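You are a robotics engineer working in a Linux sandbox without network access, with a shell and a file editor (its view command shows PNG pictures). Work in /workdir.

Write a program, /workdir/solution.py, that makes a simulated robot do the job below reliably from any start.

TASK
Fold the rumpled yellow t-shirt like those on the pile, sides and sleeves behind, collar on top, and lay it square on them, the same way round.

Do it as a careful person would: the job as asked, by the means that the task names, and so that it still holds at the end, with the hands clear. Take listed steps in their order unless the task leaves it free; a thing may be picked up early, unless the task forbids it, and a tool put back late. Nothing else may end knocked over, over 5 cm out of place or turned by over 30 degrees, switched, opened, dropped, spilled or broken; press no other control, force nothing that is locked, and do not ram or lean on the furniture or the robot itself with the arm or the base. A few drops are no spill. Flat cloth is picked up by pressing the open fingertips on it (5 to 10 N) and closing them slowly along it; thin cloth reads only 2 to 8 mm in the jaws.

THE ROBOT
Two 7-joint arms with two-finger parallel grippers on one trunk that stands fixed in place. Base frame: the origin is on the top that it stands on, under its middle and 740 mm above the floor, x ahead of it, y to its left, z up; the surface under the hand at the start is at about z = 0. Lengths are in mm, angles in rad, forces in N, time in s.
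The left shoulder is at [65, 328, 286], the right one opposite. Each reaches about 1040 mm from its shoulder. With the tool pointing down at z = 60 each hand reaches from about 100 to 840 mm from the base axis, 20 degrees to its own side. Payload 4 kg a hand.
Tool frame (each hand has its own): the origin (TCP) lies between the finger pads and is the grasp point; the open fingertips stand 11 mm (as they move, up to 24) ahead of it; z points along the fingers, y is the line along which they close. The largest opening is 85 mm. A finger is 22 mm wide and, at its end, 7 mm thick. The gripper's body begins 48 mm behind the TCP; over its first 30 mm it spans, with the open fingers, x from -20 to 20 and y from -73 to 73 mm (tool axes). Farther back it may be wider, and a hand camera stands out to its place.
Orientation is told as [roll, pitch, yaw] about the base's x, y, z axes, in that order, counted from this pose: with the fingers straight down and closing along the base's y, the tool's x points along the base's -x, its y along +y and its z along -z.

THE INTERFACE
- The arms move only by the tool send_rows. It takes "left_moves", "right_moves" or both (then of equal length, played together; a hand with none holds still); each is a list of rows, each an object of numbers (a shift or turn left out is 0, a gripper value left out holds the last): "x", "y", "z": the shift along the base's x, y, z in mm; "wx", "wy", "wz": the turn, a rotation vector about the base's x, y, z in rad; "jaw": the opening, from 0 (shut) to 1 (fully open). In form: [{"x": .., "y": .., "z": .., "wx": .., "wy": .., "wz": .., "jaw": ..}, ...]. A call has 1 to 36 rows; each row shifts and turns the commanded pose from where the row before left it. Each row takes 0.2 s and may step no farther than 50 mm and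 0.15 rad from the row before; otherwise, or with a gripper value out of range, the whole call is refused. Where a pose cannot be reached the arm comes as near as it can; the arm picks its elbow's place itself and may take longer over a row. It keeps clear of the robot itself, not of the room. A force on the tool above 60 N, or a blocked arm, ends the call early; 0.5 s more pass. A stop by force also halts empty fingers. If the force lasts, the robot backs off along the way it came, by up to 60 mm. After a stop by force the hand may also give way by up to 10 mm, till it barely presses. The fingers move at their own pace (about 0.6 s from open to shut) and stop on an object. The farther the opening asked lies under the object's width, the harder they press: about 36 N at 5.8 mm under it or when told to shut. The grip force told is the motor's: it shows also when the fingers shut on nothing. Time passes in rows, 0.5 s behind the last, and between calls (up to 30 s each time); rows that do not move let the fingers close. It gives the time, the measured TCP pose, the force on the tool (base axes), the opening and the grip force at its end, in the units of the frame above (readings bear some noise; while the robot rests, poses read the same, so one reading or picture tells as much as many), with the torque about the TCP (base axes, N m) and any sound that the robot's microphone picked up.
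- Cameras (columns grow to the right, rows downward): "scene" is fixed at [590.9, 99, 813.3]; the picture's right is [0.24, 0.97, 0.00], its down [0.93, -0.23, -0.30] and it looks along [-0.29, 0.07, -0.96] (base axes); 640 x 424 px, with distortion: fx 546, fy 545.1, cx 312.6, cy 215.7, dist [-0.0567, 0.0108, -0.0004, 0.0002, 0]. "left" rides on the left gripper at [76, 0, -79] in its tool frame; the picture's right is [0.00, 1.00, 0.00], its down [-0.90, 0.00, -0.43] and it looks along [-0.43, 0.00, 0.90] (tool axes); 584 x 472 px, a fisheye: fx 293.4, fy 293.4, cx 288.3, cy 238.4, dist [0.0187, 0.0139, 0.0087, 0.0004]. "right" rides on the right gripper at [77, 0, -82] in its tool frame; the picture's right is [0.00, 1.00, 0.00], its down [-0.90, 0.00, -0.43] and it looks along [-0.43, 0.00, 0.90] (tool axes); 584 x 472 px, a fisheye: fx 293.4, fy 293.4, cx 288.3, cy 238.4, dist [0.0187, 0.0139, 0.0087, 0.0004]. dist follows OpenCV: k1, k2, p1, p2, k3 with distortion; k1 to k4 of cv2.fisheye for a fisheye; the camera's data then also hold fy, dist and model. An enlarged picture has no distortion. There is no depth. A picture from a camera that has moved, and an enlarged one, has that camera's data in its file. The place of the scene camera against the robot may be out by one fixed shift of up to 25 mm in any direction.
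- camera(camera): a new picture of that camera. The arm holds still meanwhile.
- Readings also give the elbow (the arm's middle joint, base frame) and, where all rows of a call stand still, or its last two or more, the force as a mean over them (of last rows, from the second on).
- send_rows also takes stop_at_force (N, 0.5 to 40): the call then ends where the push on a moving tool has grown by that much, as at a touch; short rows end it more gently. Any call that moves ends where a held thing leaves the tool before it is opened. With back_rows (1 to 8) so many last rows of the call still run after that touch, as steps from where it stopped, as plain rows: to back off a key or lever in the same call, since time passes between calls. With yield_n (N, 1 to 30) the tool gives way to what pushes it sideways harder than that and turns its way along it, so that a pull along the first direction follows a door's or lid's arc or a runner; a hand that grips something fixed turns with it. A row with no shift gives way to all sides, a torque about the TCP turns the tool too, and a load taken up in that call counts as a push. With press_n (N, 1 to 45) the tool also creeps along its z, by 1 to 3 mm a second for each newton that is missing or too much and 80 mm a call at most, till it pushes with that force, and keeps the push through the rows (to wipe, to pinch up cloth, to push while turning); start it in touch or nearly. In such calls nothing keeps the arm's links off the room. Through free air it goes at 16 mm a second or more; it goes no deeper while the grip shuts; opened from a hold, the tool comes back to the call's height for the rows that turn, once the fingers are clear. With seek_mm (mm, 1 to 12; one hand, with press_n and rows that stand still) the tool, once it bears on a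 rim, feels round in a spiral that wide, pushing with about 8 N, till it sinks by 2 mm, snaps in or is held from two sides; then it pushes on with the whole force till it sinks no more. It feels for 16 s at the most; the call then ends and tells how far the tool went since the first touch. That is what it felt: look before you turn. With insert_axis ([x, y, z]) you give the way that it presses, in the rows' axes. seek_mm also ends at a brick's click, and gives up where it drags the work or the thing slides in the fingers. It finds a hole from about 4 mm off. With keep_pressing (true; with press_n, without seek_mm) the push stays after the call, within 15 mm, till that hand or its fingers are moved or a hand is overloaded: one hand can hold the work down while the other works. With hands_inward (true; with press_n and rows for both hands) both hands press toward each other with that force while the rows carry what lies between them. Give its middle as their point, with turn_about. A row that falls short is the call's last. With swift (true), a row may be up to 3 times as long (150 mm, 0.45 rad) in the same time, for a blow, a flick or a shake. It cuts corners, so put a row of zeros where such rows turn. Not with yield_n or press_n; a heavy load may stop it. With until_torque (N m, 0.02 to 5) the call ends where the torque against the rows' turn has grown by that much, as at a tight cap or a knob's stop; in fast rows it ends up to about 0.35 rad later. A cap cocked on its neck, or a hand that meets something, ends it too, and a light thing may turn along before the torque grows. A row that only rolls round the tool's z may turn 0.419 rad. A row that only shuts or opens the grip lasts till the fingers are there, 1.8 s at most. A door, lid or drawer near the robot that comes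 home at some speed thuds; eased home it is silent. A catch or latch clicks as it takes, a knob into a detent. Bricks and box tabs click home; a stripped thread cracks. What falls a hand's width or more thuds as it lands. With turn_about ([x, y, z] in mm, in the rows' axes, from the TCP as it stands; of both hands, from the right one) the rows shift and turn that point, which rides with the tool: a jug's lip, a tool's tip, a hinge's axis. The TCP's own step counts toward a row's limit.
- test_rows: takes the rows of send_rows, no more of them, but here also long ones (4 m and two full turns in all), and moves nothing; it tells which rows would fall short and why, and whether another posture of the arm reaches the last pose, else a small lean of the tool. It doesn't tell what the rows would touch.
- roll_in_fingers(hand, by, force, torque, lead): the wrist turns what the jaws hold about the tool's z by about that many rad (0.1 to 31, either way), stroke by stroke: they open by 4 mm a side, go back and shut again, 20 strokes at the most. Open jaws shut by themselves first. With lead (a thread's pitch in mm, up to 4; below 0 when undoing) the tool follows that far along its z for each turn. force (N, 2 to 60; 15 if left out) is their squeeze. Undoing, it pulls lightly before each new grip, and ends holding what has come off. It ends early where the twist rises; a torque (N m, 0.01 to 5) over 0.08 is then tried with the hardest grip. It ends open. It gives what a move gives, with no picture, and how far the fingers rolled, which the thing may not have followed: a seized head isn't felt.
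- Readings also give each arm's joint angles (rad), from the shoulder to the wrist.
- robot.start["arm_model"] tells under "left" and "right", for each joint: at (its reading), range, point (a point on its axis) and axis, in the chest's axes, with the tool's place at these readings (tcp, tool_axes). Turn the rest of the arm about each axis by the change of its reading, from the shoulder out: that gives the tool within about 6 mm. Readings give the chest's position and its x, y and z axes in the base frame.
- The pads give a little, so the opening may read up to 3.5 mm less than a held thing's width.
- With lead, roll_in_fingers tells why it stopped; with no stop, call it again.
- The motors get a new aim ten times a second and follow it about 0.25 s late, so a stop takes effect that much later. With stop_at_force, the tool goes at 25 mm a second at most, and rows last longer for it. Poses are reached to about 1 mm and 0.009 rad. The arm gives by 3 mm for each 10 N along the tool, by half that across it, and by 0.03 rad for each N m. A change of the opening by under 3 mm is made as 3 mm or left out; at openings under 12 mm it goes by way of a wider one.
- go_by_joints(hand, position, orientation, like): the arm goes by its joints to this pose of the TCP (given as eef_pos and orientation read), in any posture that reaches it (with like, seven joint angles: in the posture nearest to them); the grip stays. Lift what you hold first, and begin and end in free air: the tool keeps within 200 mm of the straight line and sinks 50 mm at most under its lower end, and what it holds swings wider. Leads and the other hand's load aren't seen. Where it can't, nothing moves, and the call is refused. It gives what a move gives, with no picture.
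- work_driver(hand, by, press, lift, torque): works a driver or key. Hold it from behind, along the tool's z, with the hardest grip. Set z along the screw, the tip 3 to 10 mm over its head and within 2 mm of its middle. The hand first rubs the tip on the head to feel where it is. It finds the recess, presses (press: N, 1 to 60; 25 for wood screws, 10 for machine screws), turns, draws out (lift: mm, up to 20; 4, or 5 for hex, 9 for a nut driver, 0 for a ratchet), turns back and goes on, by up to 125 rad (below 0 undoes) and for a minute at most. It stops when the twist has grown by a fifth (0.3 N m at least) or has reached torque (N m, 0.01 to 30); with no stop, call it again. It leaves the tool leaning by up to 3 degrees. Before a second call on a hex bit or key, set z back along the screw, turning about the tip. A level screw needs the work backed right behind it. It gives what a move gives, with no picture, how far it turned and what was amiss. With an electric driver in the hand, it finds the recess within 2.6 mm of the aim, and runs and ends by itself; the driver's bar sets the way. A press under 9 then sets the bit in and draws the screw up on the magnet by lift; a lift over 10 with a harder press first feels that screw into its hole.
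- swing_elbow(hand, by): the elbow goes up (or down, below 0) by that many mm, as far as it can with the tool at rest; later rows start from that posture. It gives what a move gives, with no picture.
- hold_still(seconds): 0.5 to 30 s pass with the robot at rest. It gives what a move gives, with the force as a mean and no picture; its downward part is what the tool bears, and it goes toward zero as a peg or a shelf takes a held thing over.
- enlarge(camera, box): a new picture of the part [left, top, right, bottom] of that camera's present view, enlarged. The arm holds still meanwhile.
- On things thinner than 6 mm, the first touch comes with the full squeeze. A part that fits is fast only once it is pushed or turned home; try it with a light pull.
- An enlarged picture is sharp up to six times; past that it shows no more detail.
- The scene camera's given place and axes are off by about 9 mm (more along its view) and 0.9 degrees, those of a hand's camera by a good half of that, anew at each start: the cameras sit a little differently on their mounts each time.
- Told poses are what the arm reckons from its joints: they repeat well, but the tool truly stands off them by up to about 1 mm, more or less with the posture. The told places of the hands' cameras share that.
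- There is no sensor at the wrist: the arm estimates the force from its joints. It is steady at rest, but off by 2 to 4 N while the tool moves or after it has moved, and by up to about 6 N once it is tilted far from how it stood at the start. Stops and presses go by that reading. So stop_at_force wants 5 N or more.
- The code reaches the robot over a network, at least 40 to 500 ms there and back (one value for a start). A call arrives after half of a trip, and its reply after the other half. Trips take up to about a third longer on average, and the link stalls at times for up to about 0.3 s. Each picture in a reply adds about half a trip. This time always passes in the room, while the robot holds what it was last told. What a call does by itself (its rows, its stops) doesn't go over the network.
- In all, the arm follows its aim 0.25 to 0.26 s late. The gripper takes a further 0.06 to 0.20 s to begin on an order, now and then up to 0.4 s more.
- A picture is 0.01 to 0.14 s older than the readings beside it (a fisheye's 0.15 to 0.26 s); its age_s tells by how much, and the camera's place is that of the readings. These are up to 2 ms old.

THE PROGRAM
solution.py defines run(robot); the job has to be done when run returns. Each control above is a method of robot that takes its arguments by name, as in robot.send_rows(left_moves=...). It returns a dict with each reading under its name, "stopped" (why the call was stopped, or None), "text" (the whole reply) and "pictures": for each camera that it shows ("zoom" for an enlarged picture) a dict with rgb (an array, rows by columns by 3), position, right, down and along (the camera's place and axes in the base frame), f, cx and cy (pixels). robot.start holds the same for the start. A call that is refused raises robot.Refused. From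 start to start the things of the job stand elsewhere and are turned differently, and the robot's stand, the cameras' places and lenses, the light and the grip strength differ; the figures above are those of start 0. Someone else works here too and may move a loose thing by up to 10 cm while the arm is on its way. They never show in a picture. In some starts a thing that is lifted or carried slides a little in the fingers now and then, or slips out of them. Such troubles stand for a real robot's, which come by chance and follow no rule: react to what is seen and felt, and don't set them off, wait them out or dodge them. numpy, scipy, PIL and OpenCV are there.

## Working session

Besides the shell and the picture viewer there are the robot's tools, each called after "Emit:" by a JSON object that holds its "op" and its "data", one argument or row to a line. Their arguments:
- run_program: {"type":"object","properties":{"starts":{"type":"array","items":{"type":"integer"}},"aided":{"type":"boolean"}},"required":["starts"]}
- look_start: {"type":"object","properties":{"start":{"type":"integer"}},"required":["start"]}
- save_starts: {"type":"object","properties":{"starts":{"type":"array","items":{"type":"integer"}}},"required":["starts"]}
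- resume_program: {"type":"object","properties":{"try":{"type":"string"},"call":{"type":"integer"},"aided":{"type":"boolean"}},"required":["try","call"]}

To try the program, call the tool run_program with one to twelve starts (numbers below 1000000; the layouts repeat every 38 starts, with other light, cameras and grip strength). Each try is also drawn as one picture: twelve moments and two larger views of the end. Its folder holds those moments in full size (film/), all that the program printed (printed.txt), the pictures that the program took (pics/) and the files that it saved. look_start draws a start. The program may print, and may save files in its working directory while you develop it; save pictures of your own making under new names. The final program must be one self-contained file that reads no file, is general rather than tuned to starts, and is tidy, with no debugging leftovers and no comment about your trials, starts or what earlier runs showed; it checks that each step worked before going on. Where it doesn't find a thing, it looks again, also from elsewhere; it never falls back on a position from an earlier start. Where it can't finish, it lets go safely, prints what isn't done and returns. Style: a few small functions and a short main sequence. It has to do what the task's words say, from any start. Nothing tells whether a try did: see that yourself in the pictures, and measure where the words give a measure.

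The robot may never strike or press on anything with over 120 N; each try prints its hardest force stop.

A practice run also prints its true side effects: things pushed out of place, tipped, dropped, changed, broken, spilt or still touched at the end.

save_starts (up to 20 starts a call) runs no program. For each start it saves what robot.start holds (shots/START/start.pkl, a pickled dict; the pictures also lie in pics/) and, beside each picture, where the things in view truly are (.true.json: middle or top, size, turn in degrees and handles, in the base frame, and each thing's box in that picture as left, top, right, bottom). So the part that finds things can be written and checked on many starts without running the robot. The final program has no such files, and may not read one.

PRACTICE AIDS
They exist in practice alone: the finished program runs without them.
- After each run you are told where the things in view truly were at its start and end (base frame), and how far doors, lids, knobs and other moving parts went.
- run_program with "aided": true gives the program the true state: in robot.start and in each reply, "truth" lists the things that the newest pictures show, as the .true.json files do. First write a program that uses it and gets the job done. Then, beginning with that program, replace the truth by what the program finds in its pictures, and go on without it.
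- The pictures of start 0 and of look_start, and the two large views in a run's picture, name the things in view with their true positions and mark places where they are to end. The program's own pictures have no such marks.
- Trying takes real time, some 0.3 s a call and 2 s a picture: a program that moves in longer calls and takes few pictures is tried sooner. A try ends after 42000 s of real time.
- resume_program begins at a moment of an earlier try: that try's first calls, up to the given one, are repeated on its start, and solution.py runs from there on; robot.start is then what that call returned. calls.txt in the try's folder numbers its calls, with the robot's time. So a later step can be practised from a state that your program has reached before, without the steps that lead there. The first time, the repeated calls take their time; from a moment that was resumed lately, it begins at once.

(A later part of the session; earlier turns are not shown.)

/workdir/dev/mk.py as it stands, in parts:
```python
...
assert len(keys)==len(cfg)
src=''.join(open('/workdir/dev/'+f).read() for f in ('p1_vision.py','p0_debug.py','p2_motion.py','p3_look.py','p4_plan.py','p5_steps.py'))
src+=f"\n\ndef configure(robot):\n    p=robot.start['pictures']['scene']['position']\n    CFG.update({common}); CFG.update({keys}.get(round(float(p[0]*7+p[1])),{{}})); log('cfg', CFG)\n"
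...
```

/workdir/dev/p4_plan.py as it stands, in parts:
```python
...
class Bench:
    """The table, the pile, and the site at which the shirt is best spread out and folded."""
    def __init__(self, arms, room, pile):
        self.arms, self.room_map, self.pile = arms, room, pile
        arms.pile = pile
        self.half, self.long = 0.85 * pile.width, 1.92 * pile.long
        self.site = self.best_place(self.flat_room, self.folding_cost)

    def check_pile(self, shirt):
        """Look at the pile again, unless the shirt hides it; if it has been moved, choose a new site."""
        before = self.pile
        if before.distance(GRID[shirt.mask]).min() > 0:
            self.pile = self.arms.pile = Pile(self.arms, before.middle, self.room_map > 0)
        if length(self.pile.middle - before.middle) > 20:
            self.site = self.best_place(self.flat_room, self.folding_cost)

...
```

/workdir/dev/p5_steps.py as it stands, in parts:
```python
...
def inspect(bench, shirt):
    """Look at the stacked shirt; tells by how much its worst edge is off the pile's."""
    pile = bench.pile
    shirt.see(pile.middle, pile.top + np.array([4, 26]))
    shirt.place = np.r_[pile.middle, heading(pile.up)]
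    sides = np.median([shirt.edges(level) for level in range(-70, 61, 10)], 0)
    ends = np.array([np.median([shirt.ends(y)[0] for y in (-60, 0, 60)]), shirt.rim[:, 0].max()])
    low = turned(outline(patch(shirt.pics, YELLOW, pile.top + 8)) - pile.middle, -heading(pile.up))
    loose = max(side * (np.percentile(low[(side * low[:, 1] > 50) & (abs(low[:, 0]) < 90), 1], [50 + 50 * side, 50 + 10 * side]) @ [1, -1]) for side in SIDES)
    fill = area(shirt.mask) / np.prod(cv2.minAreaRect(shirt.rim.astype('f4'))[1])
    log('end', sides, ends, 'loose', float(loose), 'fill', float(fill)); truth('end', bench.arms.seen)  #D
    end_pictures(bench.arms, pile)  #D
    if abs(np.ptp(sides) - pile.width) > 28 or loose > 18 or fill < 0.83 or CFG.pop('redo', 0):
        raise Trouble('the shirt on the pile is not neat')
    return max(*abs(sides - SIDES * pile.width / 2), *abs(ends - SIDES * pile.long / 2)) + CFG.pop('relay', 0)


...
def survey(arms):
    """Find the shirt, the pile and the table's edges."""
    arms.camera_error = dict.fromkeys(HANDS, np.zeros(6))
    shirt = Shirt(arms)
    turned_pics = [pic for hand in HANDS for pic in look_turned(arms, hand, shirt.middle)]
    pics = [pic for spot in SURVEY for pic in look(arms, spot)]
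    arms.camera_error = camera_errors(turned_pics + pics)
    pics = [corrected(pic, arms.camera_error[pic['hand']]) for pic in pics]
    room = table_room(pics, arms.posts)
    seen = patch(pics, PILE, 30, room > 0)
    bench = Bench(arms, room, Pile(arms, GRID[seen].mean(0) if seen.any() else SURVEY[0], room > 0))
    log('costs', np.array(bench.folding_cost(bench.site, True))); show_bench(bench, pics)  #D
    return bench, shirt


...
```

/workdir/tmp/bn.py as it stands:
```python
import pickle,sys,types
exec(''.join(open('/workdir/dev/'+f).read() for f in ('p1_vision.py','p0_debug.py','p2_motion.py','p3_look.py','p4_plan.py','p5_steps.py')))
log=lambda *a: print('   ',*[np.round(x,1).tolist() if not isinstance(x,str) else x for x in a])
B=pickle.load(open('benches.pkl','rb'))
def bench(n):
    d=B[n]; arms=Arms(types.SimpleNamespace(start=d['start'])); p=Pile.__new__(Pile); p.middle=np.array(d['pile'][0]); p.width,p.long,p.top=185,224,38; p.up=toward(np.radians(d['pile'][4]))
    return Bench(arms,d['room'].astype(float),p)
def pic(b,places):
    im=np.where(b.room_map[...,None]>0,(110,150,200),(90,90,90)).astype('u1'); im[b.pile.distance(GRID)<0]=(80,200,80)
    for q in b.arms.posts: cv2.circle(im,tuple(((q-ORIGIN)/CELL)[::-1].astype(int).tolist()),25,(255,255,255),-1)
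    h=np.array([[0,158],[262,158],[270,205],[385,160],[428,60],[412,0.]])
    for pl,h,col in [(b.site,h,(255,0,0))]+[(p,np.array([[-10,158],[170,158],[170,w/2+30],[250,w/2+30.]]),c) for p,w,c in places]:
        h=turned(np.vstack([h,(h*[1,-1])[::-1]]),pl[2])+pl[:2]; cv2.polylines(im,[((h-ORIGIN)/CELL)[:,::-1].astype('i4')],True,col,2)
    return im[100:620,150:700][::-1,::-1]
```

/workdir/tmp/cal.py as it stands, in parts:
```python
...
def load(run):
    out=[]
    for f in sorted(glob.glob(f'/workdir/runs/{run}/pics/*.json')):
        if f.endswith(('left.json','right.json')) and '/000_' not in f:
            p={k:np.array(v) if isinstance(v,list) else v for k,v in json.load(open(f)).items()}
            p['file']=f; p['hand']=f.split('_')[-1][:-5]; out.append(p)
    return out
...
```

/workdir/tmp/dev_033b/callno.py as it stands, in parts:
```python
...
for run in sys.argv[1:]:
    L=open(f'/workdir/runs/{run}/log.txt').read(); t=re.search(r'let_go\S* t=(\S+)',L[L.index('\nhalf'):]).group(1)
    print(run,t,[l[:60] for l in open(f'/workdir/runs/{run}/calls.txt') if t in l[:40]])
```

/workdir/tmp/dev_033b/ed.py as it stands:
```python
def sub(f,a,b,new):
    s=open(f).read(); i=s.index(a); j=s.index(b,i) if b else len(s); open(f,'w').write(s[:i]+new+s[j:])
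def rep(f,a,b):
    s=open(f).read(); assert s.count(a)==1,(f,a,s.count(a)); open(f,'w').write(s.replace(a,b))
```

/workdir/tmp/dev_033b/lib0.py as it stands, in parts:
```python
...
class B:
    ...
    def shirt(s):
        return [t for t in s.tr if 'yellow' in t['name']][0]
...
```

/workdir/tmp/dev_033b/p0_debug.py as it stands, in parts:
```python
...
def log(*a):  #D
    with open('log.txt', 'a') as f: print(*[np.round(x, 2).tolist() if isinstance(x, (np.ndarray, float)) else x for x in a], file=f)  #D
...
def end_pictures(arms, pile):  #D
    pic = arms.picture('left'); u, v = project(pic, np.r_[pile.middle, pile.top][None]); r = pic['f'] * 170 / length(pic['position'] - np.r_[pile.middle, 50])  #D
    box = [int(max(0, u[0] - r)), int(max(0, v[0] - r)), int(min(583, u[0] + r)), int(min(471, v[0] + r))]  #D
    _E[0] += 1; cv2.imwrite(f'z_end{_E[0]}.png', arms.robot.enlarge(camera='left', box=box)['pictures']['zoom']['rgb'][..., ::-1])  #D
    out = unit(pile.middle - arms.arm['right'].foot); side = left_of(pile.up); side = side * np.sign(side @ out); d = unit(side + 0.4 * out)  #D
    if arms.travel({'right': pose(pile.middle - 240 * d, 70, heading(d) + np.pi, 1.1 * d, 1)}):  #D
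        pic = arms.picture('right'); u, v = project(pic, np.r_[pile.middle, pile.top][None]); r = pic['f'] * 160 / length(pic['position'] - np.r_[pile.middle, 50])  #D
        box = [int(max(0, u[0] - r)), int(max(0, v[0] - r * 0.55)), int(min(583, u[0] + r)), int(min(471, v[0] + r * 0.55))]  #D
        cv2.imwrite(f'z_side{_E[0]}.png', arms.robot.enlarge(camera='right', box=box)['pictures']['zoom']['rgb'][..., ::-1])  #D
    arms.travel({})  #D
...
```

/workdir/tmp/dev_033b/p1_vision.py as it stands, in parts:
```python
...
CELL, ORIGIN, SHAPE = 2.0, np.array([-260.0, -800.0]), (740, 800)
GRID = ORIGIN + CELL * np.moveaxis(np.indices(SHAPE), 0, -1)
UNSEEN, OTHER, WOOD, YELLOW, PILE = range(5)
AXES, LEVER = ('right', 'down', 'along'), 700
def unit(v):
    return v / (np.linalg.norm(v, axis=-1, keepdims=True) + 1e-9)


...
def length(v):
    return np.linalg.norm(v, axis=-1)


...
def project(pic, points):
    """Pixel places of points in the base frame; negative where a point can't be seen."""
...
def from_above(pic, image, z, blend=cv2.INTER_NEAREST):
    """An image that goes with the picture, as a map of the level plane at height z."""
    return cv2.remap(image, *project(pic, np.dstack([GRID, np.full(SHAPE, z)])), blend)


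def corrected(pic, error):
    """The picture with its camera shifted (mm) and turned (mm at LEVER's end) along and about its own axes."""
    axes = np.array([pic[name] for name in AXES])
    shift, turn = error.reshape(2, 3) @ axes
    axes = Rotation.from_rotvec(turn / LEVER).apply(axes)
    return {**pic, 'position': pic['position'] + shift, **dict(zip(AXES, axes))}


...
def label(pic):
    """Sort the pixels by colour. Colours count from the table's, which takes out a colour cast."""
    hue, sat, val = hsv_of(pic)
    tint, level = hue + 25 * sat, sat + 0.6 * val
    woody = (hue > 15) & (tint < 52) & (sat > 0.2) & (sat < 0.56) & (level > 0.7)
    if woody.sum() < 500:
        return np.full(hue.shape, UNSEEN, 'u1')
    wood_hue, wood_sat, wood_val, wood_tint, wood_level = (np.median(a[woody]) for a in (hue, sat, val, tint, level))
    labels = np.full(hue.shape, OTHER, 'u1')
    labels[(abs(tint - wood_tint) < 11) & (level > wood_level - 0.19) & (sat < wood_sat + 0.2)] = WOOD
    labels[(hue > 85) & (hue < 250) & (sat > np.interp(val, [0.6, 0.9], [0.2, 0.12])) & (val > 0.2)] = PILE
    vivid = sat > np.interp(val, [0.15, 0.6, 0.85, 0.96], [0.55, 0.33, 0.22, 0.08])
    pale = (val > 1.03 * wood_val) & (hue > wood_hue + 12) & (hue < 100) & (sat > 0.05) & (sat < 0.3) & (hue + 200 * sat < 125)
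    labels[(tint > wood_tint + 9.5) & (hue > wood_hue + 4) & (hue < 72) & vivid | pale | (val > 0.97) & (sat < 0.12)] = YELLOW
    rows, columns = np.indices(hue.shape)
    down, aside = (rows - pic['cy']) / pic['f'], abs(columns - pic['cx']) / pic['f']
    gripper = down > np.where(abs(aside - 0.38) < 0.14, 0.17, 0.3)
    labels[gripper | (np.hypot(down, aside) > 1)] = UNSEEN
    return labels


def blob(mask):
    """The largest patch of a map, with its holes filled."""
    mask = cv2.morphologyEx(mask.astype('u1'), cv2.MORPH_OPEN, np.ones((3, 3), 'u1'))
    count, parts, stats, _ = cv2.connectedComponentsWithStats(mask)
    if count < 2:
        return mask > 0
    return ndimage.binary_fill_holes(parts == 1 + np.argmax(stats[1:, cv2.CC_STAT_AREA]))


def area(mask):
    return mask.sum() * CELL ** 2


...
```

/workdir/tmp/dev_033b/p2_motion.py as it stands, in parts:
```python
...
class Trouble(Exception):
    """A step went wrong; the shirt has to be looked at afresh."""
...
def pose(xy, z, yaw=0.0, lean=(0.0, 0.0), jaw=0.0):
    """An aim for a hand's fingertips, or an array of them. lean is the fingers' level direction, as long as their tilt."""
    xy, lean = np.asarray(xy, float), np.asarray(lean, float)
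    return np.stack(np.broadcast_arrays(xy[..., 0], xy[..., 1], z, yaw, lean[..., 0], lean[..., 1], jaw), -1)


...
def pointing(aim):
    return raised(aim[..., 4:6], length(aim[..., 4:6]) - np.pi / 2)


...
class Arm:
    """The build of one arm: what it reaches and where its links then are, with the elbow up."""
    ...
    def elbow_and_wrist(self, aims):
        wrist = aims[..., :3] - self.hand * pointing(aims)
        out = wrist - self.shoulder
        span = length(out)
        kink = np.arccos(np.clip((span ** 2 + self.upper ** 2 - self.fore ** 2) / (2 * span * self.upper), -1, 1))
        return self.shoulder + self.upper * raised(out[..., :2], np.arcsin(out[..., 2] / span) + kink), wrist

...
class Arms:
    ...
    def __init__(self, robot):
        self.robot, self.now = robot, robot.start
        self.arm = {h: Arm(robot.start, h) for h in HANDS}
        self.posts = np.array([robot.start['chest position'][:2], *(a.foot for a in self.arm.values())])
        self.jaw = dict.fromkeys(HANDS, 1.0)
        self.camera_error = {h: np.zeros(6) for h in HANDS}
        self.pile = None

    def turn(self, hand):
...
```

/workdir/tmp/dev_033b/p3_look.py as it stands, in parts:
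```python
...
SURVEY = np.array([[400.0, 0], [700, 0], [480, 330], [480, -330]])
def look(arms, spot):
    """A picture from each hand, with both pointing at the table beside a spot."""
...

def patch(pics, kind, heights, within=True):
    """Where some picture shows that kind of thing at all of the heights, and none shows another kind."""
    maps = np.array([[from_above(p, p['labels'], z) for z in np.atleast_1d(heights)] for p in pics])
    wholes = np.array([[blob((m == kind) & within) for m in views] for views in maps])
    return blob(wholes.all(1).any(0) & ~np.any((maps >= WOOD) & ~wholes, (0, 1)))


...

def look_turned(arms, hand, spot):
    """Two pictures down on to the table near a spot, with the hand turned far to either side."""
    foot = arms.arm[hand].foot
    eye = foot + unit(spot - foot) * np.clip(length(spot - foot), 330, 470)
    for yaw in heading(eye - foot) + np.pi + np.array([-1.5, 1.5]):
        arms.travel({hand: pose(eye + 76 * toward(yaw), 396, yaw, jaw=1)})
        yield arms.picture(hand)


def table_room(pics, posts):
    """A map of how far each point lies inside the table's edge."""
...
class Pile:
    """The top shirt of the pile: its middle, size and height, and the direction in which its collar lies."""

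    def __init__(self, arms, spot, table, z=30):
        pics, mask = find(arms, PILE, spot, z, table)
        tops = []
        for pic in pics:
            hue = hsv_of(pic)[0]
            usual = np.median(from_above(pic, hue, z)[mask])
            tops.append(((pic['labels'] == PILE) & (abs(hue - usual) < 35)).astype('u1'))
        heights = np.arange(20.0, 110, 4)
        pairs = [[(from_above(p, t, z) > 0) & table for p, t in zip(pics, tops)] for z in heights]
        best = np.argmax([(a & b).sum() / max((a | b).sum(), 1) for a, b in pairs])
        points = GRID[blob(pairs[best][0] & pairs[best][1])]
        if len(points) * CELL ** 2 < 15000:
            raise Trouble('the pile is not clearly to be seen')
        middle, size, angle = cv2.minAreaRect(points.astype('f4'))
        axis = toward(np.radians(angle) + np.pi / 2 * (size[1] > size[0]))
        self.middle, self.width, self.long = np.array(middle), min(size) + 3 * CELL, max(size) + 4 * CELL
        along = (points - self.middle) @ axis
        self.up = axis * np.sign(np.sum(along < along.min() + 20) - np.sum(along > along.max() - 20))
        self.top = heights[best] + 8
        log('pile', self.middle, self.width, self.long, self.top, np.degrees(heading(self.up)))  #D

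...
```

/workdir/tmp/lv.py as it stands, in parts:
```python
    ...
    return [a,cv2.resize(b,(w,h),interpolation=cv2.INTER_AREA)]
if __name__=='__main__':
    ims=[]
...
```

View /workdir/tmp/v.png

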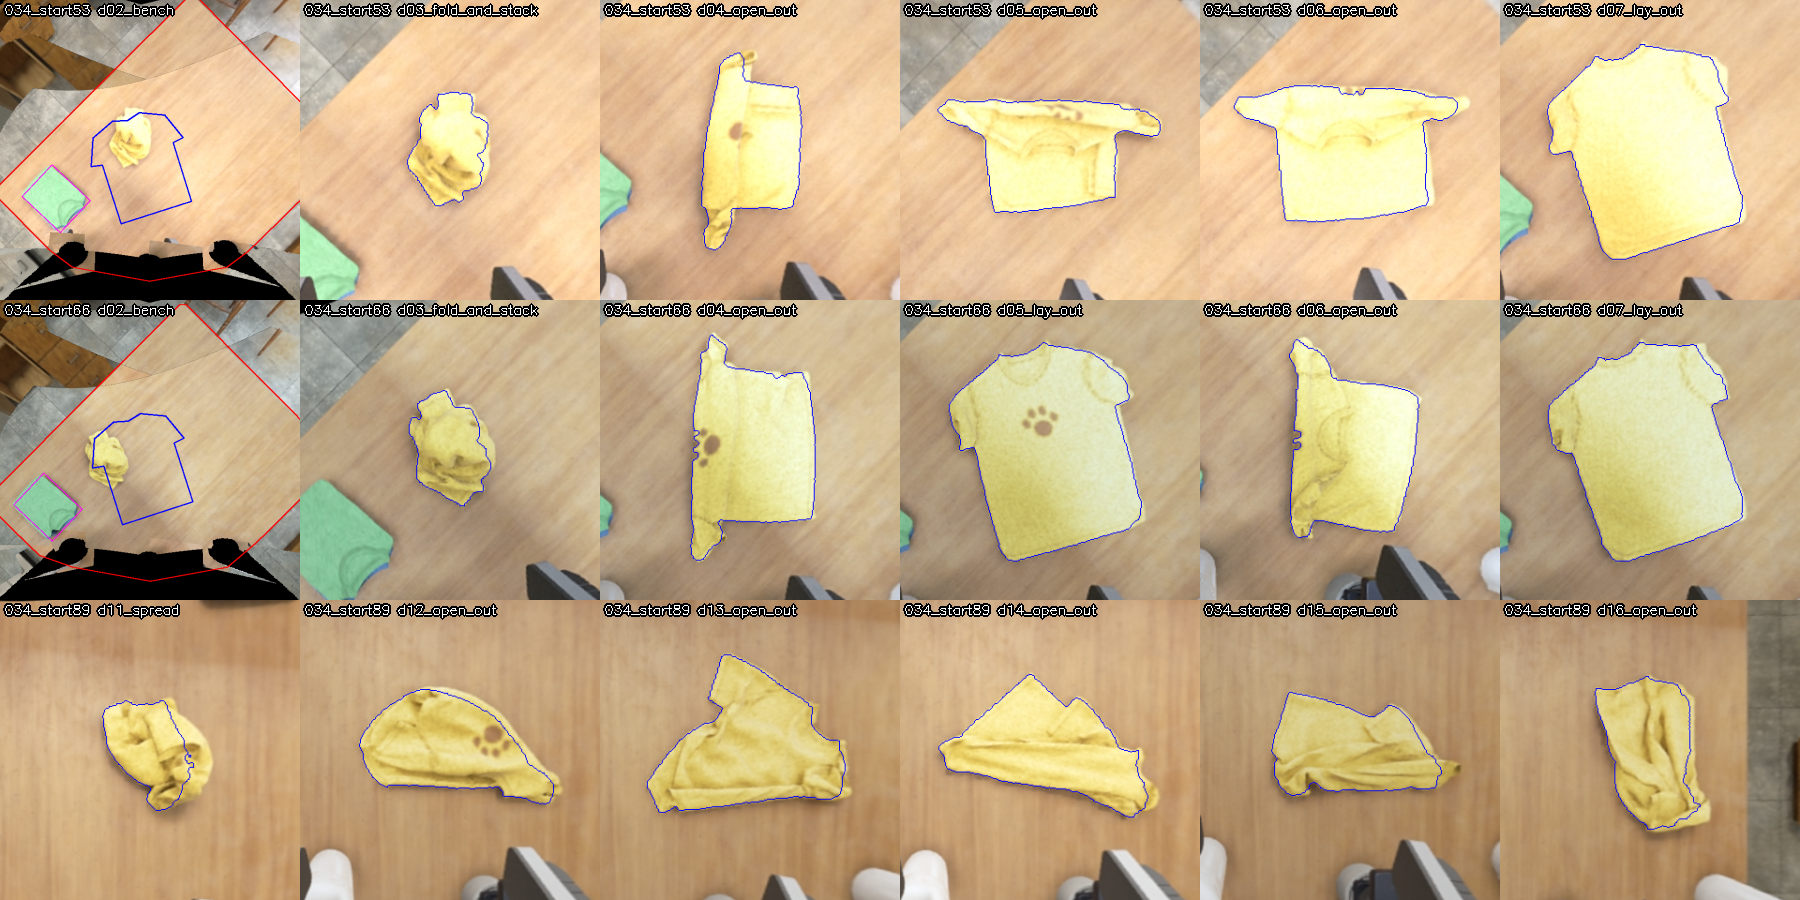

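```bash
cd /workdir; for s in 45 47 66; do grep -E 'hold_up|lift_taut' runs/034_start$s/log.txt | cut -c1-170 | head -6; done; echo; for d in runs/03[013]_*; do grep -E '(hold_up|open_out).*l:\[4[45].*stopped' $d/log.txt | head -1 | cut -c1-140| sed "s/^/${d:5}/"; done; cat tmp/t1.py | head -30
```

```text
  lift_taut[1] t=97.7 r=308 l:[445, 17, 130] F[0, -1, -3] w3.6 q-0.3,1.4 r:[636, -159, 130] F[0, 0, -2] w3.2 q-0.1,-0.1
  hold_up[16] t=101.5 r=376 l:[450, 130, 401] F[1, 0, 0] w3.2 q0.1,-0.4 r:[449, -130, 401] F[0, -1, -2] w3.2 q-0.1,-0.5
  hold_up[1] t=103.8 r=418 l:[450, 170, 399] F[0, -2, -1] w3.2 q0.2,-0.4 r:[450, -170, 399] F[0, 1, -1] w3.2 q-0.1,-0.4
  hold_up[35] t=111.4 r=564 l:[450, 249, 399] F[2, -3, -1] w3.6 q0.2,-0.1 r:[450, -250, 399] F[0, 4, -2] w4.0 q-0.0,-0.2
  hold_up[1] t=112.2 r=575 l:[450, 240, 400] F[0, 0, -2] w3.2 q0.2,-0.2 r:[450, -239, 401] F[-1, -1, -1] w3.2 q-0.0,-0.2
  lift_taut[1] t=104.0 r=299 l:[321, 123, 130] F[1, -1, -1] w2.8 q-0.2,1.8 r:[506, -61, 129] F[-3, 3, -1] w2.8 q-0.3,-0.6
  hold_up[18] t=108.3 r=366 l:[449, 130, 400] F[0, 0, -1] w2.8 q0.3,-0.4 r:[449, -132, 400] F[-1, 0, -1] w2.8 q-0.4,-0.6
  hold_up[1] t=110.7 r=415 l:[450, 170, 399] F[0, -2, -1] w2.8 q0.3,-0.3 r:[450, -169, 400] F[-1, 2, -1] w2.8 q-0.4,-0.5
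  hold_up[36] t=118.6 r=549 l:[450, 248, 399] F[0, -4, 0] w3.6 q0.4,-0.1 r:[450, -247, 400] F[-2, 4, 1] w2.8 q-0.3,-0.3
  hold_up[1] t=119.5 r=561 l:[450, 238, 399] F[0, -1, -1] w2.8 q0.4,-0.1 r:[450, -238, 400] F[-2, 2, -1] w2.8 q-0.3,-0.3
  lift_taut[1] t=106.7 r=302 l:[584, 222, 130] F[0, 0, 2] w3.2 q-0.0,-1.4 r:[331, 157, 129] F[0, 0, -1] w2.8 q-0.4,0.5
  hold_up[13] t=109.9 r=354 l:[450, 130, 400] F[-2, 0, 0] w2.8 q-0.4,-0.6 r:[450, -131, 400] F[-2, -1, 0] w2.8 q-0.0,-0.5
  hold_up[1] t=112.1 r=387 l:[451, 170, 399] F[0, -2, 1] w2.8 q-0.4,-0.5 r:[450, -169, 400] F[-1, 1, 0] w2.8 q0.0,-0.4
  hold_up[36] t=119.9 r=545 l:[450, 247, 400] F[-1, -7, -1] w3.2 q-0.3,-0.3 r:[450, -248, 399] F[0, 6, 0] w3.6 q0.1,-0.2
  hold_up[1] t=120.7 r=564 l:[450, 238, 400] F[-1, -2, -1] w2.8 q-0.3,-0.3 r:[451, -238, 401] F[0, 2, 0] w2.8 q0.1,-0.2
  lift_taut[1] t=204.2 r=1265 l:[504, 198, 130] F[-1, -1, 0] w4.0 q0.1,-0.4 r:[548, -109, 130] F[1, -1, 1] w5.2 q0.4,0.2

030_start43  open_out[4] t=113.1 r=654 l:[449, 211, 399] F[0, -6, -1] w6.8 q-0.1,-0.3 r:[449, -209, 401] F[-2, 5, -2] w3.3 q-0.9,-0.5 stopped in row 3 
030_start48  open_out[4] t=113.8 r=630 l:[450, 223, 400] F[1, -3, 1] w2.8 q-0.0,-0.3 r:[449, -222, 400] F[0, 2, 3] w2.4 q-0.2,-0.3 stopped in row 3 (le
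030_start51  open_out[4] t=99.2 r=582 l:[450, 225, 400] F[2, -6, 0] w3.3 q0.1,-0.2 r:[449, -227, 401] F[0, 6, 0] w3.0 q-0.5,-0.4 stopped in row 3 (righ
030_start54  open_out[4] t=98.7 r=510 l:[450, 222, 400] F[3, -1, 0] w2.9 q-0.3,-0.3 r:[450, -222, 400] F[-1, 3, -1] w3.2 q-0.4,-0.4 stopped in row 3 (l
030_start56  open_out[4] t=111.0 r=572 l:[450, 210, 400] F[0, -1, 1] w2.1 q-0.5,-0.4 r:[450, -210, 400] F[1, 2, 0] w3.6 q-0.9,-0.6 stopped in row 3 (ri
030_start57  open_out[4] t=119.4 r=687 l:[450, 208, 400] F[0, -2, 0] w3.2 q0.1,-0.3 r:[450, -207, 399] F[0, 4, 0] w3.2 q-0.0,-0.3 stopped in row 2 (lef
030_start58  open_out[4] t=107.8 r=613 l:[449, 253, 401] F[0, -6, -1] w2.4 q-0.1,-0.2 r:[450, -252, 400] F[-1, 4, 1] w2.8 q-0.6,-0.3 stopped in row 4 (
030_start59  open_out[4] t=127.2 r=643 l:[450, 227, 401] F[0, -5, 0] w3.9 q-0.0,-0.3 r:[450, -225, 400] F[-1, 4, 1] w3.2 q0.1,-0.2 stopped in row 3 (le
030_start61  open_out[4] t=110.5 r=626 l:[450, 218, 401] F[0, -4, -1] w3.5 q-0.4,-0.4 r:[450, -217, 400] F[0, 4, -1] w2.9 q-0.4,-0.4 stopped in row 3 (
030_start68  open_out[4] t=107.6 r=635 l:[450, 216, 400] F[1, -5, -1] w3.6 q-0.3,-0.4 r:[450, -216, 400] F[1, 8, 0] w3.6 q-0.2,-0.3 stopped in row 3 (l
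030_start69  open_out[4] t=106.5 r=622 l:[450, 219, 400] F[0, -2, -1] w2.8 q-0.2,-0.3 r:[450, -219, 400] F[-1, 3, 0] w2.5 q-0.1,-0.3 stopped in row 3 (
030_start71  open_out[4] t=124.7 r=645 l:[450, 230, 400] F[1, -4, -1] w3.3 q0.1,-0.2 r:[450, -229, 400] F[-2, 4, 0] w4.5 q-0.0,-0.2 stopped in row 3 (l
031_start38  open_out[4] t=112.1 r=531 l:[450, 220, 400] F[-2, -3, 0] w2.9 q0.2,-0.2 r:[450, -218, 400] F[1, 2, -1] w2.9 q-0.1,-0.3 stopped in row 3 (l
031_start40  open_out[4] t=115.7 r=481 l:[450, 268, 400] F[0, 0, 0] w0.4 q-0.0,-0.2 r:[450, -268, 400] F[-1, 0, 1] w3.2 q-0.5,-0.3 stopped in row 4 (le
031_start43  open_out[4] t=115.0 r=564 l:[450, 204, 401] F[2, -3, 0] w6.8 q-0.1,-0.3 r:[450, -204, 400] F[1, 5, -1] w3.3 q-0.9,-0.6 stopped in row 2 (l
031_start44  open_out[4] t=125.9 r=550 l:[450, 252, 400] F[0, -4, -1] w3.2 q-0.3,-0.3 r:[450, -252, 400] F[2, 2, -1] w3.2 q-0.1,-0.2 stopped in row 4 (
031_start49  open_out[4] t=111.3 r=497 l:[450, 255, 401] F[1, -5, 0] w2.5 q-0.3,-0.2 r:[450, -254, 399] F[-1, 2, 0] w2.9 q-0.4,-0.2 stopped in row 4 (l
031_start50  open_out[4] t=110.5 r=505 l:[450, 251, 399] F[1, -5, 0] w2.6 q0.0,-0.2 r:[450, -252, 400] F[0, 1, 0] w3.3 q-0.2,-0.2 stopped in row 4 (rig
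031_start56  open_out[4] t=110.6 r=458 l:[450, 215, 400] F[0, -2, 0] w2.1 q-0.5,-0.4 r:[450, -215, 400] F[-2, 4, 0] w3.9 q-0.9,-0.5 stopped in row 3 (r
031_start58  open_out[4] t=112.5 r=486 l:[450, 225, 400] F[0, -5, -2] w2.4 q-0.2,-0.3 r:[450, -225, 400] F[0, 5, 0] w2.8 q-0.9,-0.5 stopped in row 3 (r
031_start65  open_out[4] t=101.1 r=489 l:[450, 210, 400] F[-1, -3, -1] w2.3 q-0.1,-0.3 r:[450, -210, 400] F[1, 4, 0] w2.8 q-0.6,-0.4 stopped in row 3 (
031_start75  open_out[4] t=124.4 r=505 l:[450, 220, 400] F[-1, -4, -1] w2.6 q0.0,-0.3 r:[450, -221, 401] F[1, 4, 0] w3.6 q-0.8,-0.5 stopped in row 3 (l
031_start81  open_out[4] t=116.9 r=524 l:[450, 214, 401] F[1, -4, 0] w2.5 q-0.1,-0.3 r:[450, -214, 400] F[1, 4, -2] w2.5 q-0.9,-0.5 stopped in row 3 (l
031_start94  open_out[4] t=125.8 r=508 l:[450, 198, 399] F[0, 0, 0] w2.9 q-0.4,-0.4 r:[450, -198, 400] F[0, -2, 0] w3.2 q-0.8,-0.6 stopped in row 2 (ri
033_start1  hold_up[3] t=103.7 r=368 l:[450, 214, 400] F[0, -3, 1] w3.6 q-0.1,-0.3 r:[450, -214, 400] F[0, 4, -1] w3.6 q-0.1,-0.3 stopped in row 3 (le
033_start2  hold_up[3] t=114.8 r=354 l:[450, 219, 401] F[0, -6, -1] w2.8 q-0.2,-0.3 r:[450, -219, 402] F[2, 4, 0] w3.2 q-0.6,-0.4 stopped in row 3 (ri
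033_start24  hold_up[3] t=131.9 r=457 l:[449, 220, 400] F[1, -5, -2] w2.7 q-0.1,-0.3 r:[449, -222, 400] F[1, 4, 0] w2.7 q-0.3,-0.3 stopped in row 3 (le
033_start40  hold_up[3] t=115.9 r=379 l:[450, 221, 400] F[0, -4, 0] w2.3 q-0.1,-0.3 r:[449, -220, 400] F[-2, 6, 1] w3.6 q-0.5,-0.4 stopped in row 3 (ri
033_start43  hold_up[3] t=114.3 r=387 l:[450, 214, 399] F[0, -1, 0] w0.0 q-0.1,-0.3 r:[450, -214, 401] F[0, 1, 0] w3.3 q-1.0,-0.6 stopped in row 3 (lef
033_start52  hold_up[3] t=107.8 r=360 l:[450, 238, 400] F[0, -4, 0] w1.9 q-0.1,-0.2 r:[450, -239, 400] F[0, 5, -2] w3.6 q-0.2,-0.3 stopped in row 3 (le
033_start56  hold_up[3] t=112.7 r=354 l:[450, 224, 399] F[-1, -3, 0] w1.3 q-0.5,-0.4 r:[449, -222, 401] F[-1, 4, 0] w3.6 q-0.8,-0.5 stopped in row 3 (r
033_start58  hold_up[3] t=110.3 r=364 l:[450, 221, 400] F[0, -4, -1] w3.6 q-0.2,-0.3 r:[450, -222, 401] F[0, 3, 0] w4.0 q-0.9,-0.5 stopped in row 3 (le
033_start60  hold_up[3] t=106.3 r=411 l:[450, 212, 399] F[0, -4, 0] w4.0 q-0.1,-0.3 r:[450, -212, 400] F[1, 5, 0] w2.6 q-0.5,-0.4 stopped in row 3 (lef
033_start63  hold_up[3] t=100.3 r=341 l:[450, 203, 399] F[-2, 0, 2] w2.6 q-0.2,-0.4 r:[450, -203, 400] F[0, 0, 0] w3.2 q-0.5,-0.4 stopped in row 3 (rig
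033_start75  hold_up[3] t=123.7 r=391 l:[450, 228, 401] F[0, -4, -1] w2.3 q0.0,-0.2 r:[450, -227, 401] F[-1, 5, -1] w2.3 q-0.9,-0.5 stopped in row 3 (r
033_start94  hold_up[3] t=125.6 r=395 l:[449, 212, 400] F[0, -4, 1] w3.2 q-0.5,-0.4 r:[449, -212, 401] F[3, 5, -1] w2.9 q-0.8,-0.5 stopped in row 3 (ri
from bn import *
ims=[]
for n in (18,2,5,20,37,11):
    print(n); b=bench(n); pl=[]
    for way,give,col in ((0,1e9,(0,0,255)),(0,12,(0,255,255)),(1,12,(255,0,255))):
        w=420
        def cost(p):
            t=b.open_track(np.array([450,0,np.pi*(1-way)]),w,p)
            return ways(b.arms,t)[way][1]+excess(50-b.room(t[...,-1,:,:2]),give).sum(-1)
        p=b.best_spreading(cost); pl.append((p,w,col)); print('        regrip',b.regrip_cost(p).round(1),'ends',b.room(b.open_track(np.array([450,0,0]),w,p)[-1,:,:2]))
    ims.append(pic(b,pl))
cv2.imwrite('v.png',np.vstack([np.hstack(ims[:3]),np.hstack(ims[3:])]))
```

```bash
cd /workdir/dev; cp -r /workdir/dev /workdir/tmp/dev_034; cat > /tmp/e.py <<'EOF'
from ed import *
f='p1_vision.py'
rep(f,"UNSEEN, OTHER, WOOD, YELLOW, PILE = range(5)","UNSEEN, GLARE, OTHER, WOOD, YELLOW, PILE = range(6)")
rep(f,'''    """Sort the pixels by colour. Colours count from the table's, which takes out a colour cast."""''',
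'''    """Sort the pixels by colour. Colours count from the table's, which takes out a colour cast.
    Glare may be the brightly lit shirt; it tells nothing where the table too is overexposed."""''')
sub(f,"    pale = (val > 1.03","    rows, columns",'''    pale = (val > 1.03 * wood_val) & (hue > wood_hue + 12) & (hue < 100) & (sat > 0.05) & (sat < 0.3) & (hue + 200 * sat < 125)
    yellow = (tint > wood_tint + 9.5) & (hue > wood_hue + 4) & (hue < 72) & vivid
    labels[yellow] = YELLOW
    glare = pale & ~yellow | (val > 0.97) & (sat < np.where(yellow, 0.4, 0.12))
    labels[glare] = GLARE if np.percentile(val[woody], 80) < 0.97 else UNSEEN
''')
rep(f,'''def blob(mask):
    """The largest patch of a map, with its holes filled."""
    mask = cv2.morphologyEx(mask.astype('u1'), cv2.MORPH_OPEN, np.ones((3, 3), 'u1'))
    count, parts, stats, _ = cv2.connectedComponentsWithStats(mask)
    if count < 2:
        return mask > 0
    return ndimage.binary_fill_holes(parts == 1 + np.argmax(stats[1:, cv2.CC_STAT_AREA]))
''','''def solid(mask):
    """A map without specks and holes."""
    return ndimage.binary_fill_holes(cv2.morphologyEx(mask.astype('u1'), cv2.MORPH_OPEN, np.ones((3, 3), 'u1')))


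def blob(mask):
    """The largest solid patch of a map."""
    parts, _ = ndimage.label(solid(mask), np.ones((3, 3)))
    return parts == 1 + np.argmax(np.bincount(parts.ravel(), minlength=2)[1:])
''')
f='p3_look.py'
sub(f,"def patch(","def look_turned(",'''def patch(pics, kind, heights, table):
    """Where some picture shows the shirt or the pile at all of the heights, and none shows what it would hide."""
    maps = np.array([[from_above(p, p['labels'], z) for z in np.atleast_1d(heights)] for p in pics])
    shown = (maps == PILE) & table if kind == PILE else (maps == YELLOW) | (maps == GLARE) & table
    shown = np.array([[solid(m) for m in views] for views in shown])
    return blob(shown.all(1).any(0) & ~np.any(np.isin(maps, (WOOD, PILE)) & ~shown, (0, 1)))


def find(arms, kind, spot, z):
    """Pictures from above the shirt or the pile and its patch; it is sought at the spot, then all over the table."""
    for spot in [spot, *SURVEY]:
        for _ in range(3):
            pics = look(arms, spot)
            mask = patch(pics, kind, z, arms.table)
            if area(mask) < 4000:
                break
            if length(GRID[mask].mean(0) - spot) < 70:
                return pics, mask
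            spot = GRID[mask].mean(0)
    raise Trouble('the shirt is not to be seen' if kind == YELLOW else 'the pile is not to be seen')


''')
sub(f,"    def __init__(self, arms, spot, table, z=30):","        tops = []",'''    def __init__(self, arms, spot, z=30):
        pics, mask = find(arms, PILE, spot, z)

        def share_shown(pic):
            return np.mean(from_above(pic, pic['labels'], z)[mask] == PILE)
        if min(map(share_shown, pics)) < 0.9:
            pics = sorted(pics + look(arms, spot - [0, np.copysign(220, spot[1])]), key=share_shown)[-2:]
''')
rep(f,"(from_above(p, t, z) > 0) & table for","(from_above(p, t, z) > 0) & arms.table for")
rep('p2_motion.py',"        self.pile = None\n","        self.pile, self.table = None, np.zeros(SHAPE, bool)\n")
rep('p4_plan.py',"Pile(self.arms, before.middle, self.room_map > 0)","Pile(self.arms, before.middle)")
f='p5_steps.py'
rep(f,"patch(shirt.pics, YELLOW, pile.top + 8)","patch(shirt.pics, YELLOW, pile.top + 8, bench.arms.table)")
rep(f,'''    seen = patch(pics, PILE, 30, room > 0)
    bench = Bench(arms, room, Pile(arms, GRID[seen].mean(0) if seen.any() else SURVEY[0], room > 0))
''','''    arms.table = room > 0
    seen = patch(pics, PILE, 30, arms.table)
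    bench = Bench(arms, room, Pile(arms, GRID[seen].mean(0) if seen.any() else SURVEY[0]))
''')
EOF
python3 - < /tmp/e.py; cd ../tmp; cat > rg.py <<'EOF'
# regression of the shirt's patch: old code against new, with optional extra gain
import sys,glob,json,re,types,pickle,numpy as np,cv2,time
def mod(d):
    m=types.ModuleType('m'); exec(''.join(open(d+'/'+f).read() for f in ('p1_vision.py','p0_debug.py','p2_motion.py','p3_look.py')),m.__dict__); m.log=lambda *a:None; return m
OLD,NEW=mod('/workdir/tmp/dev_034'),mod('/workdir/dev')
def load(run):
    out=[]
    for f in sorted(glob.glob(f'/workdir/runs/{run}/pics/*.json')):
        if f.endswith(('left.json','right.json')) and '/000_' not in f:
            p={k:np.array(v) if isinstance(v,list) else v for k,v in json.load(open(f)).items()}
            p['file']=f; p['hand']=f.split('_')[-1][:-5]; out.append(p)
    return out
ST=pickle.load(open('/workdir/shots/0/start.pkl','rb')); ARM={h:NEW.Arm(ST,h) for h in NEW.HANDS}; POSTS=np.array([[0,0],ARM['left'].foot,ARM['right'].foot])
def aim(p):
    z=.9*p['along']-.43*p['down']; x=-.43*p['along']-.9*p['down']; t=p['position']-76*x+103*z
    return NEW.pose(t[:2],t[2],0,NEW.unit(z[:2])*np.arccos(min(1,-z[2])))
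def full(M,p,other=None,gain=1,E=None):
    p=dict(p); p['rgb']=np.clip(cv2.imread(p['file'][:-4]+'png')[...,::-1]*float(gain),0,255).astype('u1'); p['labels']=M.label(p); links=[[[0,0,0],[0,0,600]]]
    for h,arm in ARM.items():
        a=aim(p) if h==p['hand'] else aim(other) if other else NEW.pose(arm.foot*[1,1.15]+[330,0],376)
        j=[[*arm.foot,0],arm.shoulder,*arm.elbow_and_wrist(a)]; links+=zip(j,j[1:]+[a[:3]]*(h!=p['hand']))
    pts=np.vstack([np.linspace(a,b,12) for a,b in links])
    for u,v,far in zip(*M.project(p,pts),M.length(pts-p['position'])):
        if u!=-99: cv2.circle(p['labels'],(int(u),int(v)),int(p['f']*62/far),0,-1)
    return M.corrected(p,E[p['hand']]) if E else p
def two(M,P,i,gain=(1,1),E=None): return [full(M,P[i],P[i+1],gain[0],E),full(M,P[i+1],P[i],gain[1],E)]
def setup(run):
    P=load(run); k=next(i for i in range(len(P)) if P[i]['hand']==P[i+1]['hand']=='left')
    e=np.array(eval(re.findall(r'^calib \d+ (\[.*?\])',open(f'/workdir/runs/{run}/log.txt').read(),re.M)[0])); return P,k,dict(zip(NEW.HANDS,e.reshape(2,6)))
def tile(p,masks,text,z=4):
    im=NEW.from_above(p,p['rgb'],z,1)[...,::-1].copy()
    for m,c in zip(masks,[(255,0,0),(0,0,255)]): cv2.drawContours(im,cv2.findContours(m.astype('u1'),0,1)[0],-1,c,1)
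    c=np.argwhere(masks[0]|masks[-1]).mean(0).astype(int) if (masks[0]|masks[-1]).any() else [330,400]
    im=np.pad(im,((150,150),(150,150),(0,0)))[c[0]:c[0]+300,c[1]:c[1]+300][::-1,::-1].copy(); cv2.putText(im,text,(2,12),0,.42,(0,0,0),1); return im
def sheet(ims,n,f='v.png'):
    ims=ims+[ims[0]*0]*(-len(ims)%n); cv2.imwrite(f,np.vstack([np.hstack(ims[i:i+n]) for i in range(0,len(ims),n)]))
def gap(a,b):
    from scipy import ndimage as nd
    return 2*max(nd.distance_transform_edt(~a)[b].max(initial=0),nd.distance_transform_edt(~b)[a].max(initial=0))
if __name__=='__main__':
    target=eval(sys.argv[1]); ims=[]
    for run in sys.argv[2:]:
        P,k,E=setup(run); ref=two(OLD,P,k+4); gain=[max(1,t/np.median(p['rgb'][...,0][p['labels']==OLD.WOOD])) if t else 1 for p,t in zip(ref,target)]
        ro=OLD.table_room([p for i in range(k+4,k+12,2) for p in two(OLD,P,i,E=E)],POSTS); rn=NEW.table_room([p for i in range(k+4,k+12,2) for p in two(NEW,P,i,gain,E)],POSTS); out=[]
        for i in range(k+12,min(len(P)-1,k+36),2):
            if P[i+1]['hand']!='right' or int(P[i+1]['file'].split('/')[-1][:3])-int(P[i]['file'].split('/')[-1][:3])>1: break
            a=OLD.patch(two(OLD,P,i,E=E),OLD.YELLOW,4); pics=two(NEW,P,i,gain,E); b=NEW.patch(pics,NEW.YELLOW,4,rn>0); out.append(round(gap(a,b)))
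            if out[-1]>10: ims.append(tile(pics[0],[a,b],f'{run} {i} {out[-1]}'))
        print(run,np.round(gain,2),'table',round(gap(ro>0,rn>0)),out,flush=True)
    if ims: sheet(ims[:24],6)
EOF
time python3 rg.py "(0,0)" 034_start{39,45,53,66,78,119,132,89}
```

```text
034_start39 [1 1] table 0 [3, 0, 0, 2, 0, 0, 0, 0, 2, 4]
034_start45 [1 1] table 0 []
034_start53 [1 1] table 0 [0, 0, 0, 0, 0, 2, 0, 0, 0, 0]
034_start66 [1 1] table 0 [4, 0, 0, 3, 0, 0, 4, 0, 0, 0, 0, 0]
034_start78 [1 1] table 0 [9]
034_start119 [1 1] table 0 [18, 0, 9, 12, 2, 3, 2, 4, 4, 6, 2]
034_start132 [1 1] table 0 [25, 0, 0, 2, 8, 7, 2, 0, 0, 11, 2]
034_start89 [1 1] table 0 [4, 0, 0, 999, 0, 0, 0, 0, 0, 1008, 0, 0]
real	0m33.145s
user	0m26.772s
sys	0m3.428s
```

View /workdir/tmp/v.png

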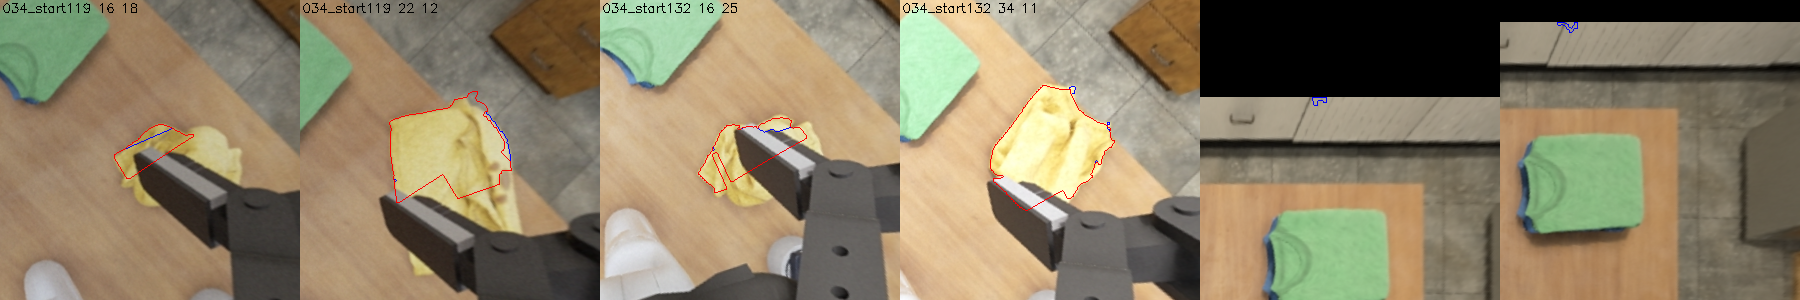

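```bash
cd /workdir/tmp; ls ../runs/034_start45/pics/*.png | sed 's/.*\///' | tr '\n' ' '; python3 - <<'EOF'
s=open('rg.py').read()
s=s.replace("""        for i in range(k+12,min(len(P)-1,k+36),2):
            if P[i+1]['hand']!='right' or int(P[i+1]['file'].split('/')[-1][:3])-int(P[i]['file'].split('/')[-1][:3])>1: break
            a=OLD.patch(two(OLD,P,i,E=E),OLD.YELLOW,4); pics""","""        for i in pairs(P,k+12)[:12]:
            a=OLD.patch(two(OLD,P,i,E=E),OLD.YELLOW,4)
            if a.sum()<1000 or NEW.length(NEW.GRID[a].mean(0)-spot_of(P,i))>210: continue
            pics""")
s=s.replace("def tile(","""no=lambda p:int(p['file'].split('/')[-1][:3])
def pairs(P,k): return [i for i in range(k,len(P)-1) if P[i]['hand']=='left' and P[i+1]['hand']=='right' and no(P[i+1])-no(P[i])==1]
def spot_of(P,i): return np.mean([aim(p)[:2]+450*NEW.pointing(aim(p))[:2] for p in P[i:i+2]],0)
def tile(""")
open('rg.py','w').write(s)
EOF
python3 rg.py "(0,0)" 034_start{45,78}; python3 rg.py "(300,0)" 034_start{39,45,53,78,119,89}; cp v.png v1.png; python3 rg.py "(0,265)" 034_start{39,45,53,78,119,89}; cp v.png v2.png;  python3 rg.py "(245,245)" 034_start{39,45,53,78,119,89}; python3 -c "
import cv2,numpy as np
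cv2.imwrite('v.png',np.vstack([cv2.imread(f)[:600] for f in ('v1.png','v2.png','v.png')]))"
```

```text
000_left.png 000_right.png 000_scene.png 006_left.png 007_right.png 010_left.png 011_right.png 014_left.png 017_left.png 019_right.png 022_right.png 025_left.png 026_right.png 028_left.png 029_right.png 032_left.png 033_right.png 039_left.png 040_right.png 046_left.png 048_right.png 051_left.png 052_right.png 077_left.png 078_right.png 080_left.png 081_right.png 097_left.png 098_right.png 111_left.png 112_right.png 125_left.png 126_right.png 139_left.png 140_right.png 143_left.png 144_right.png 154_left.png 155_right.png 156_left.png 157_zoom.png 159_right.png 160_zoom.png 034_start45 [1 1] table 0 [0, 2, 0, 0, 0, 0, 20]
034_start78 [1 1] table 0 [10, 4, 8, 10, 4, 2]
034_start39 [1.57 1.  ] table 86 [13, 13, 10, 8, 6, 2, 60]
034_start45 [1.35 1.  ] table 68 [56, 16, 13, 16, 15, 18, 56]
034_start53 [1.24 1.  ] table 6 [3, 7, 4, 12, 2, 4, 4, 2, 4]
034_start78 [1.18 1.  ] table 216 [16, 15, 14, 10, 15, 16]
034_start119 [1.79 1.  ] table 6 [4, 16, 7, 6, 18, 16, 6, 26]
034_start89 [1.49 1.  ] table 6 [4, 4, 12, 6, 8, 8, 6, 46, 36]
034_start39 [1.   1.37] table 2 [2, 13, 4, 3, 2, 2, 16]
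034_start45 [1.   1.29] table 2 [74, 197, 4, 284, 134, 4, 174]
034_start53 [1.   1.32] table 2 [68, 4, 4, 294, 4, 2, 4, 2, 22]
034_start78 [1.   1.59] table 2 [226, 394, 174, 89, 6, 24]
034_start119 [1.   1.47] table 2 [20, 27, 24, 14, 13, 4, 6, 19]
034_start89 [1.   1.26] table 2 [10, 2, 4, 3, 2, 2, 2, 16, 2]
034_start39 [1.28 1.27] table 2 [22, 90, 192, 58, 4, 22, 21]
034_start45 [1.1  1.19] table 2 [71, 173, 4, 4, 130, 178, 173]
034_start53 [1.01 1.23] table 2 [63, 3, 4, 190, 4, 2, 4, 2, 22]
034_start78 [1.   1.47] table 3 [132, 366, 170, 89, 6, 27]
034_start119 [1.46 1.36] table 3 [2, 193, 23, 26, 28, 21, 27, 21]
034_start89 [1.22 1.16] table 2 [10, 2, 4, 3, 52, 4, 2, 22, 3]
```

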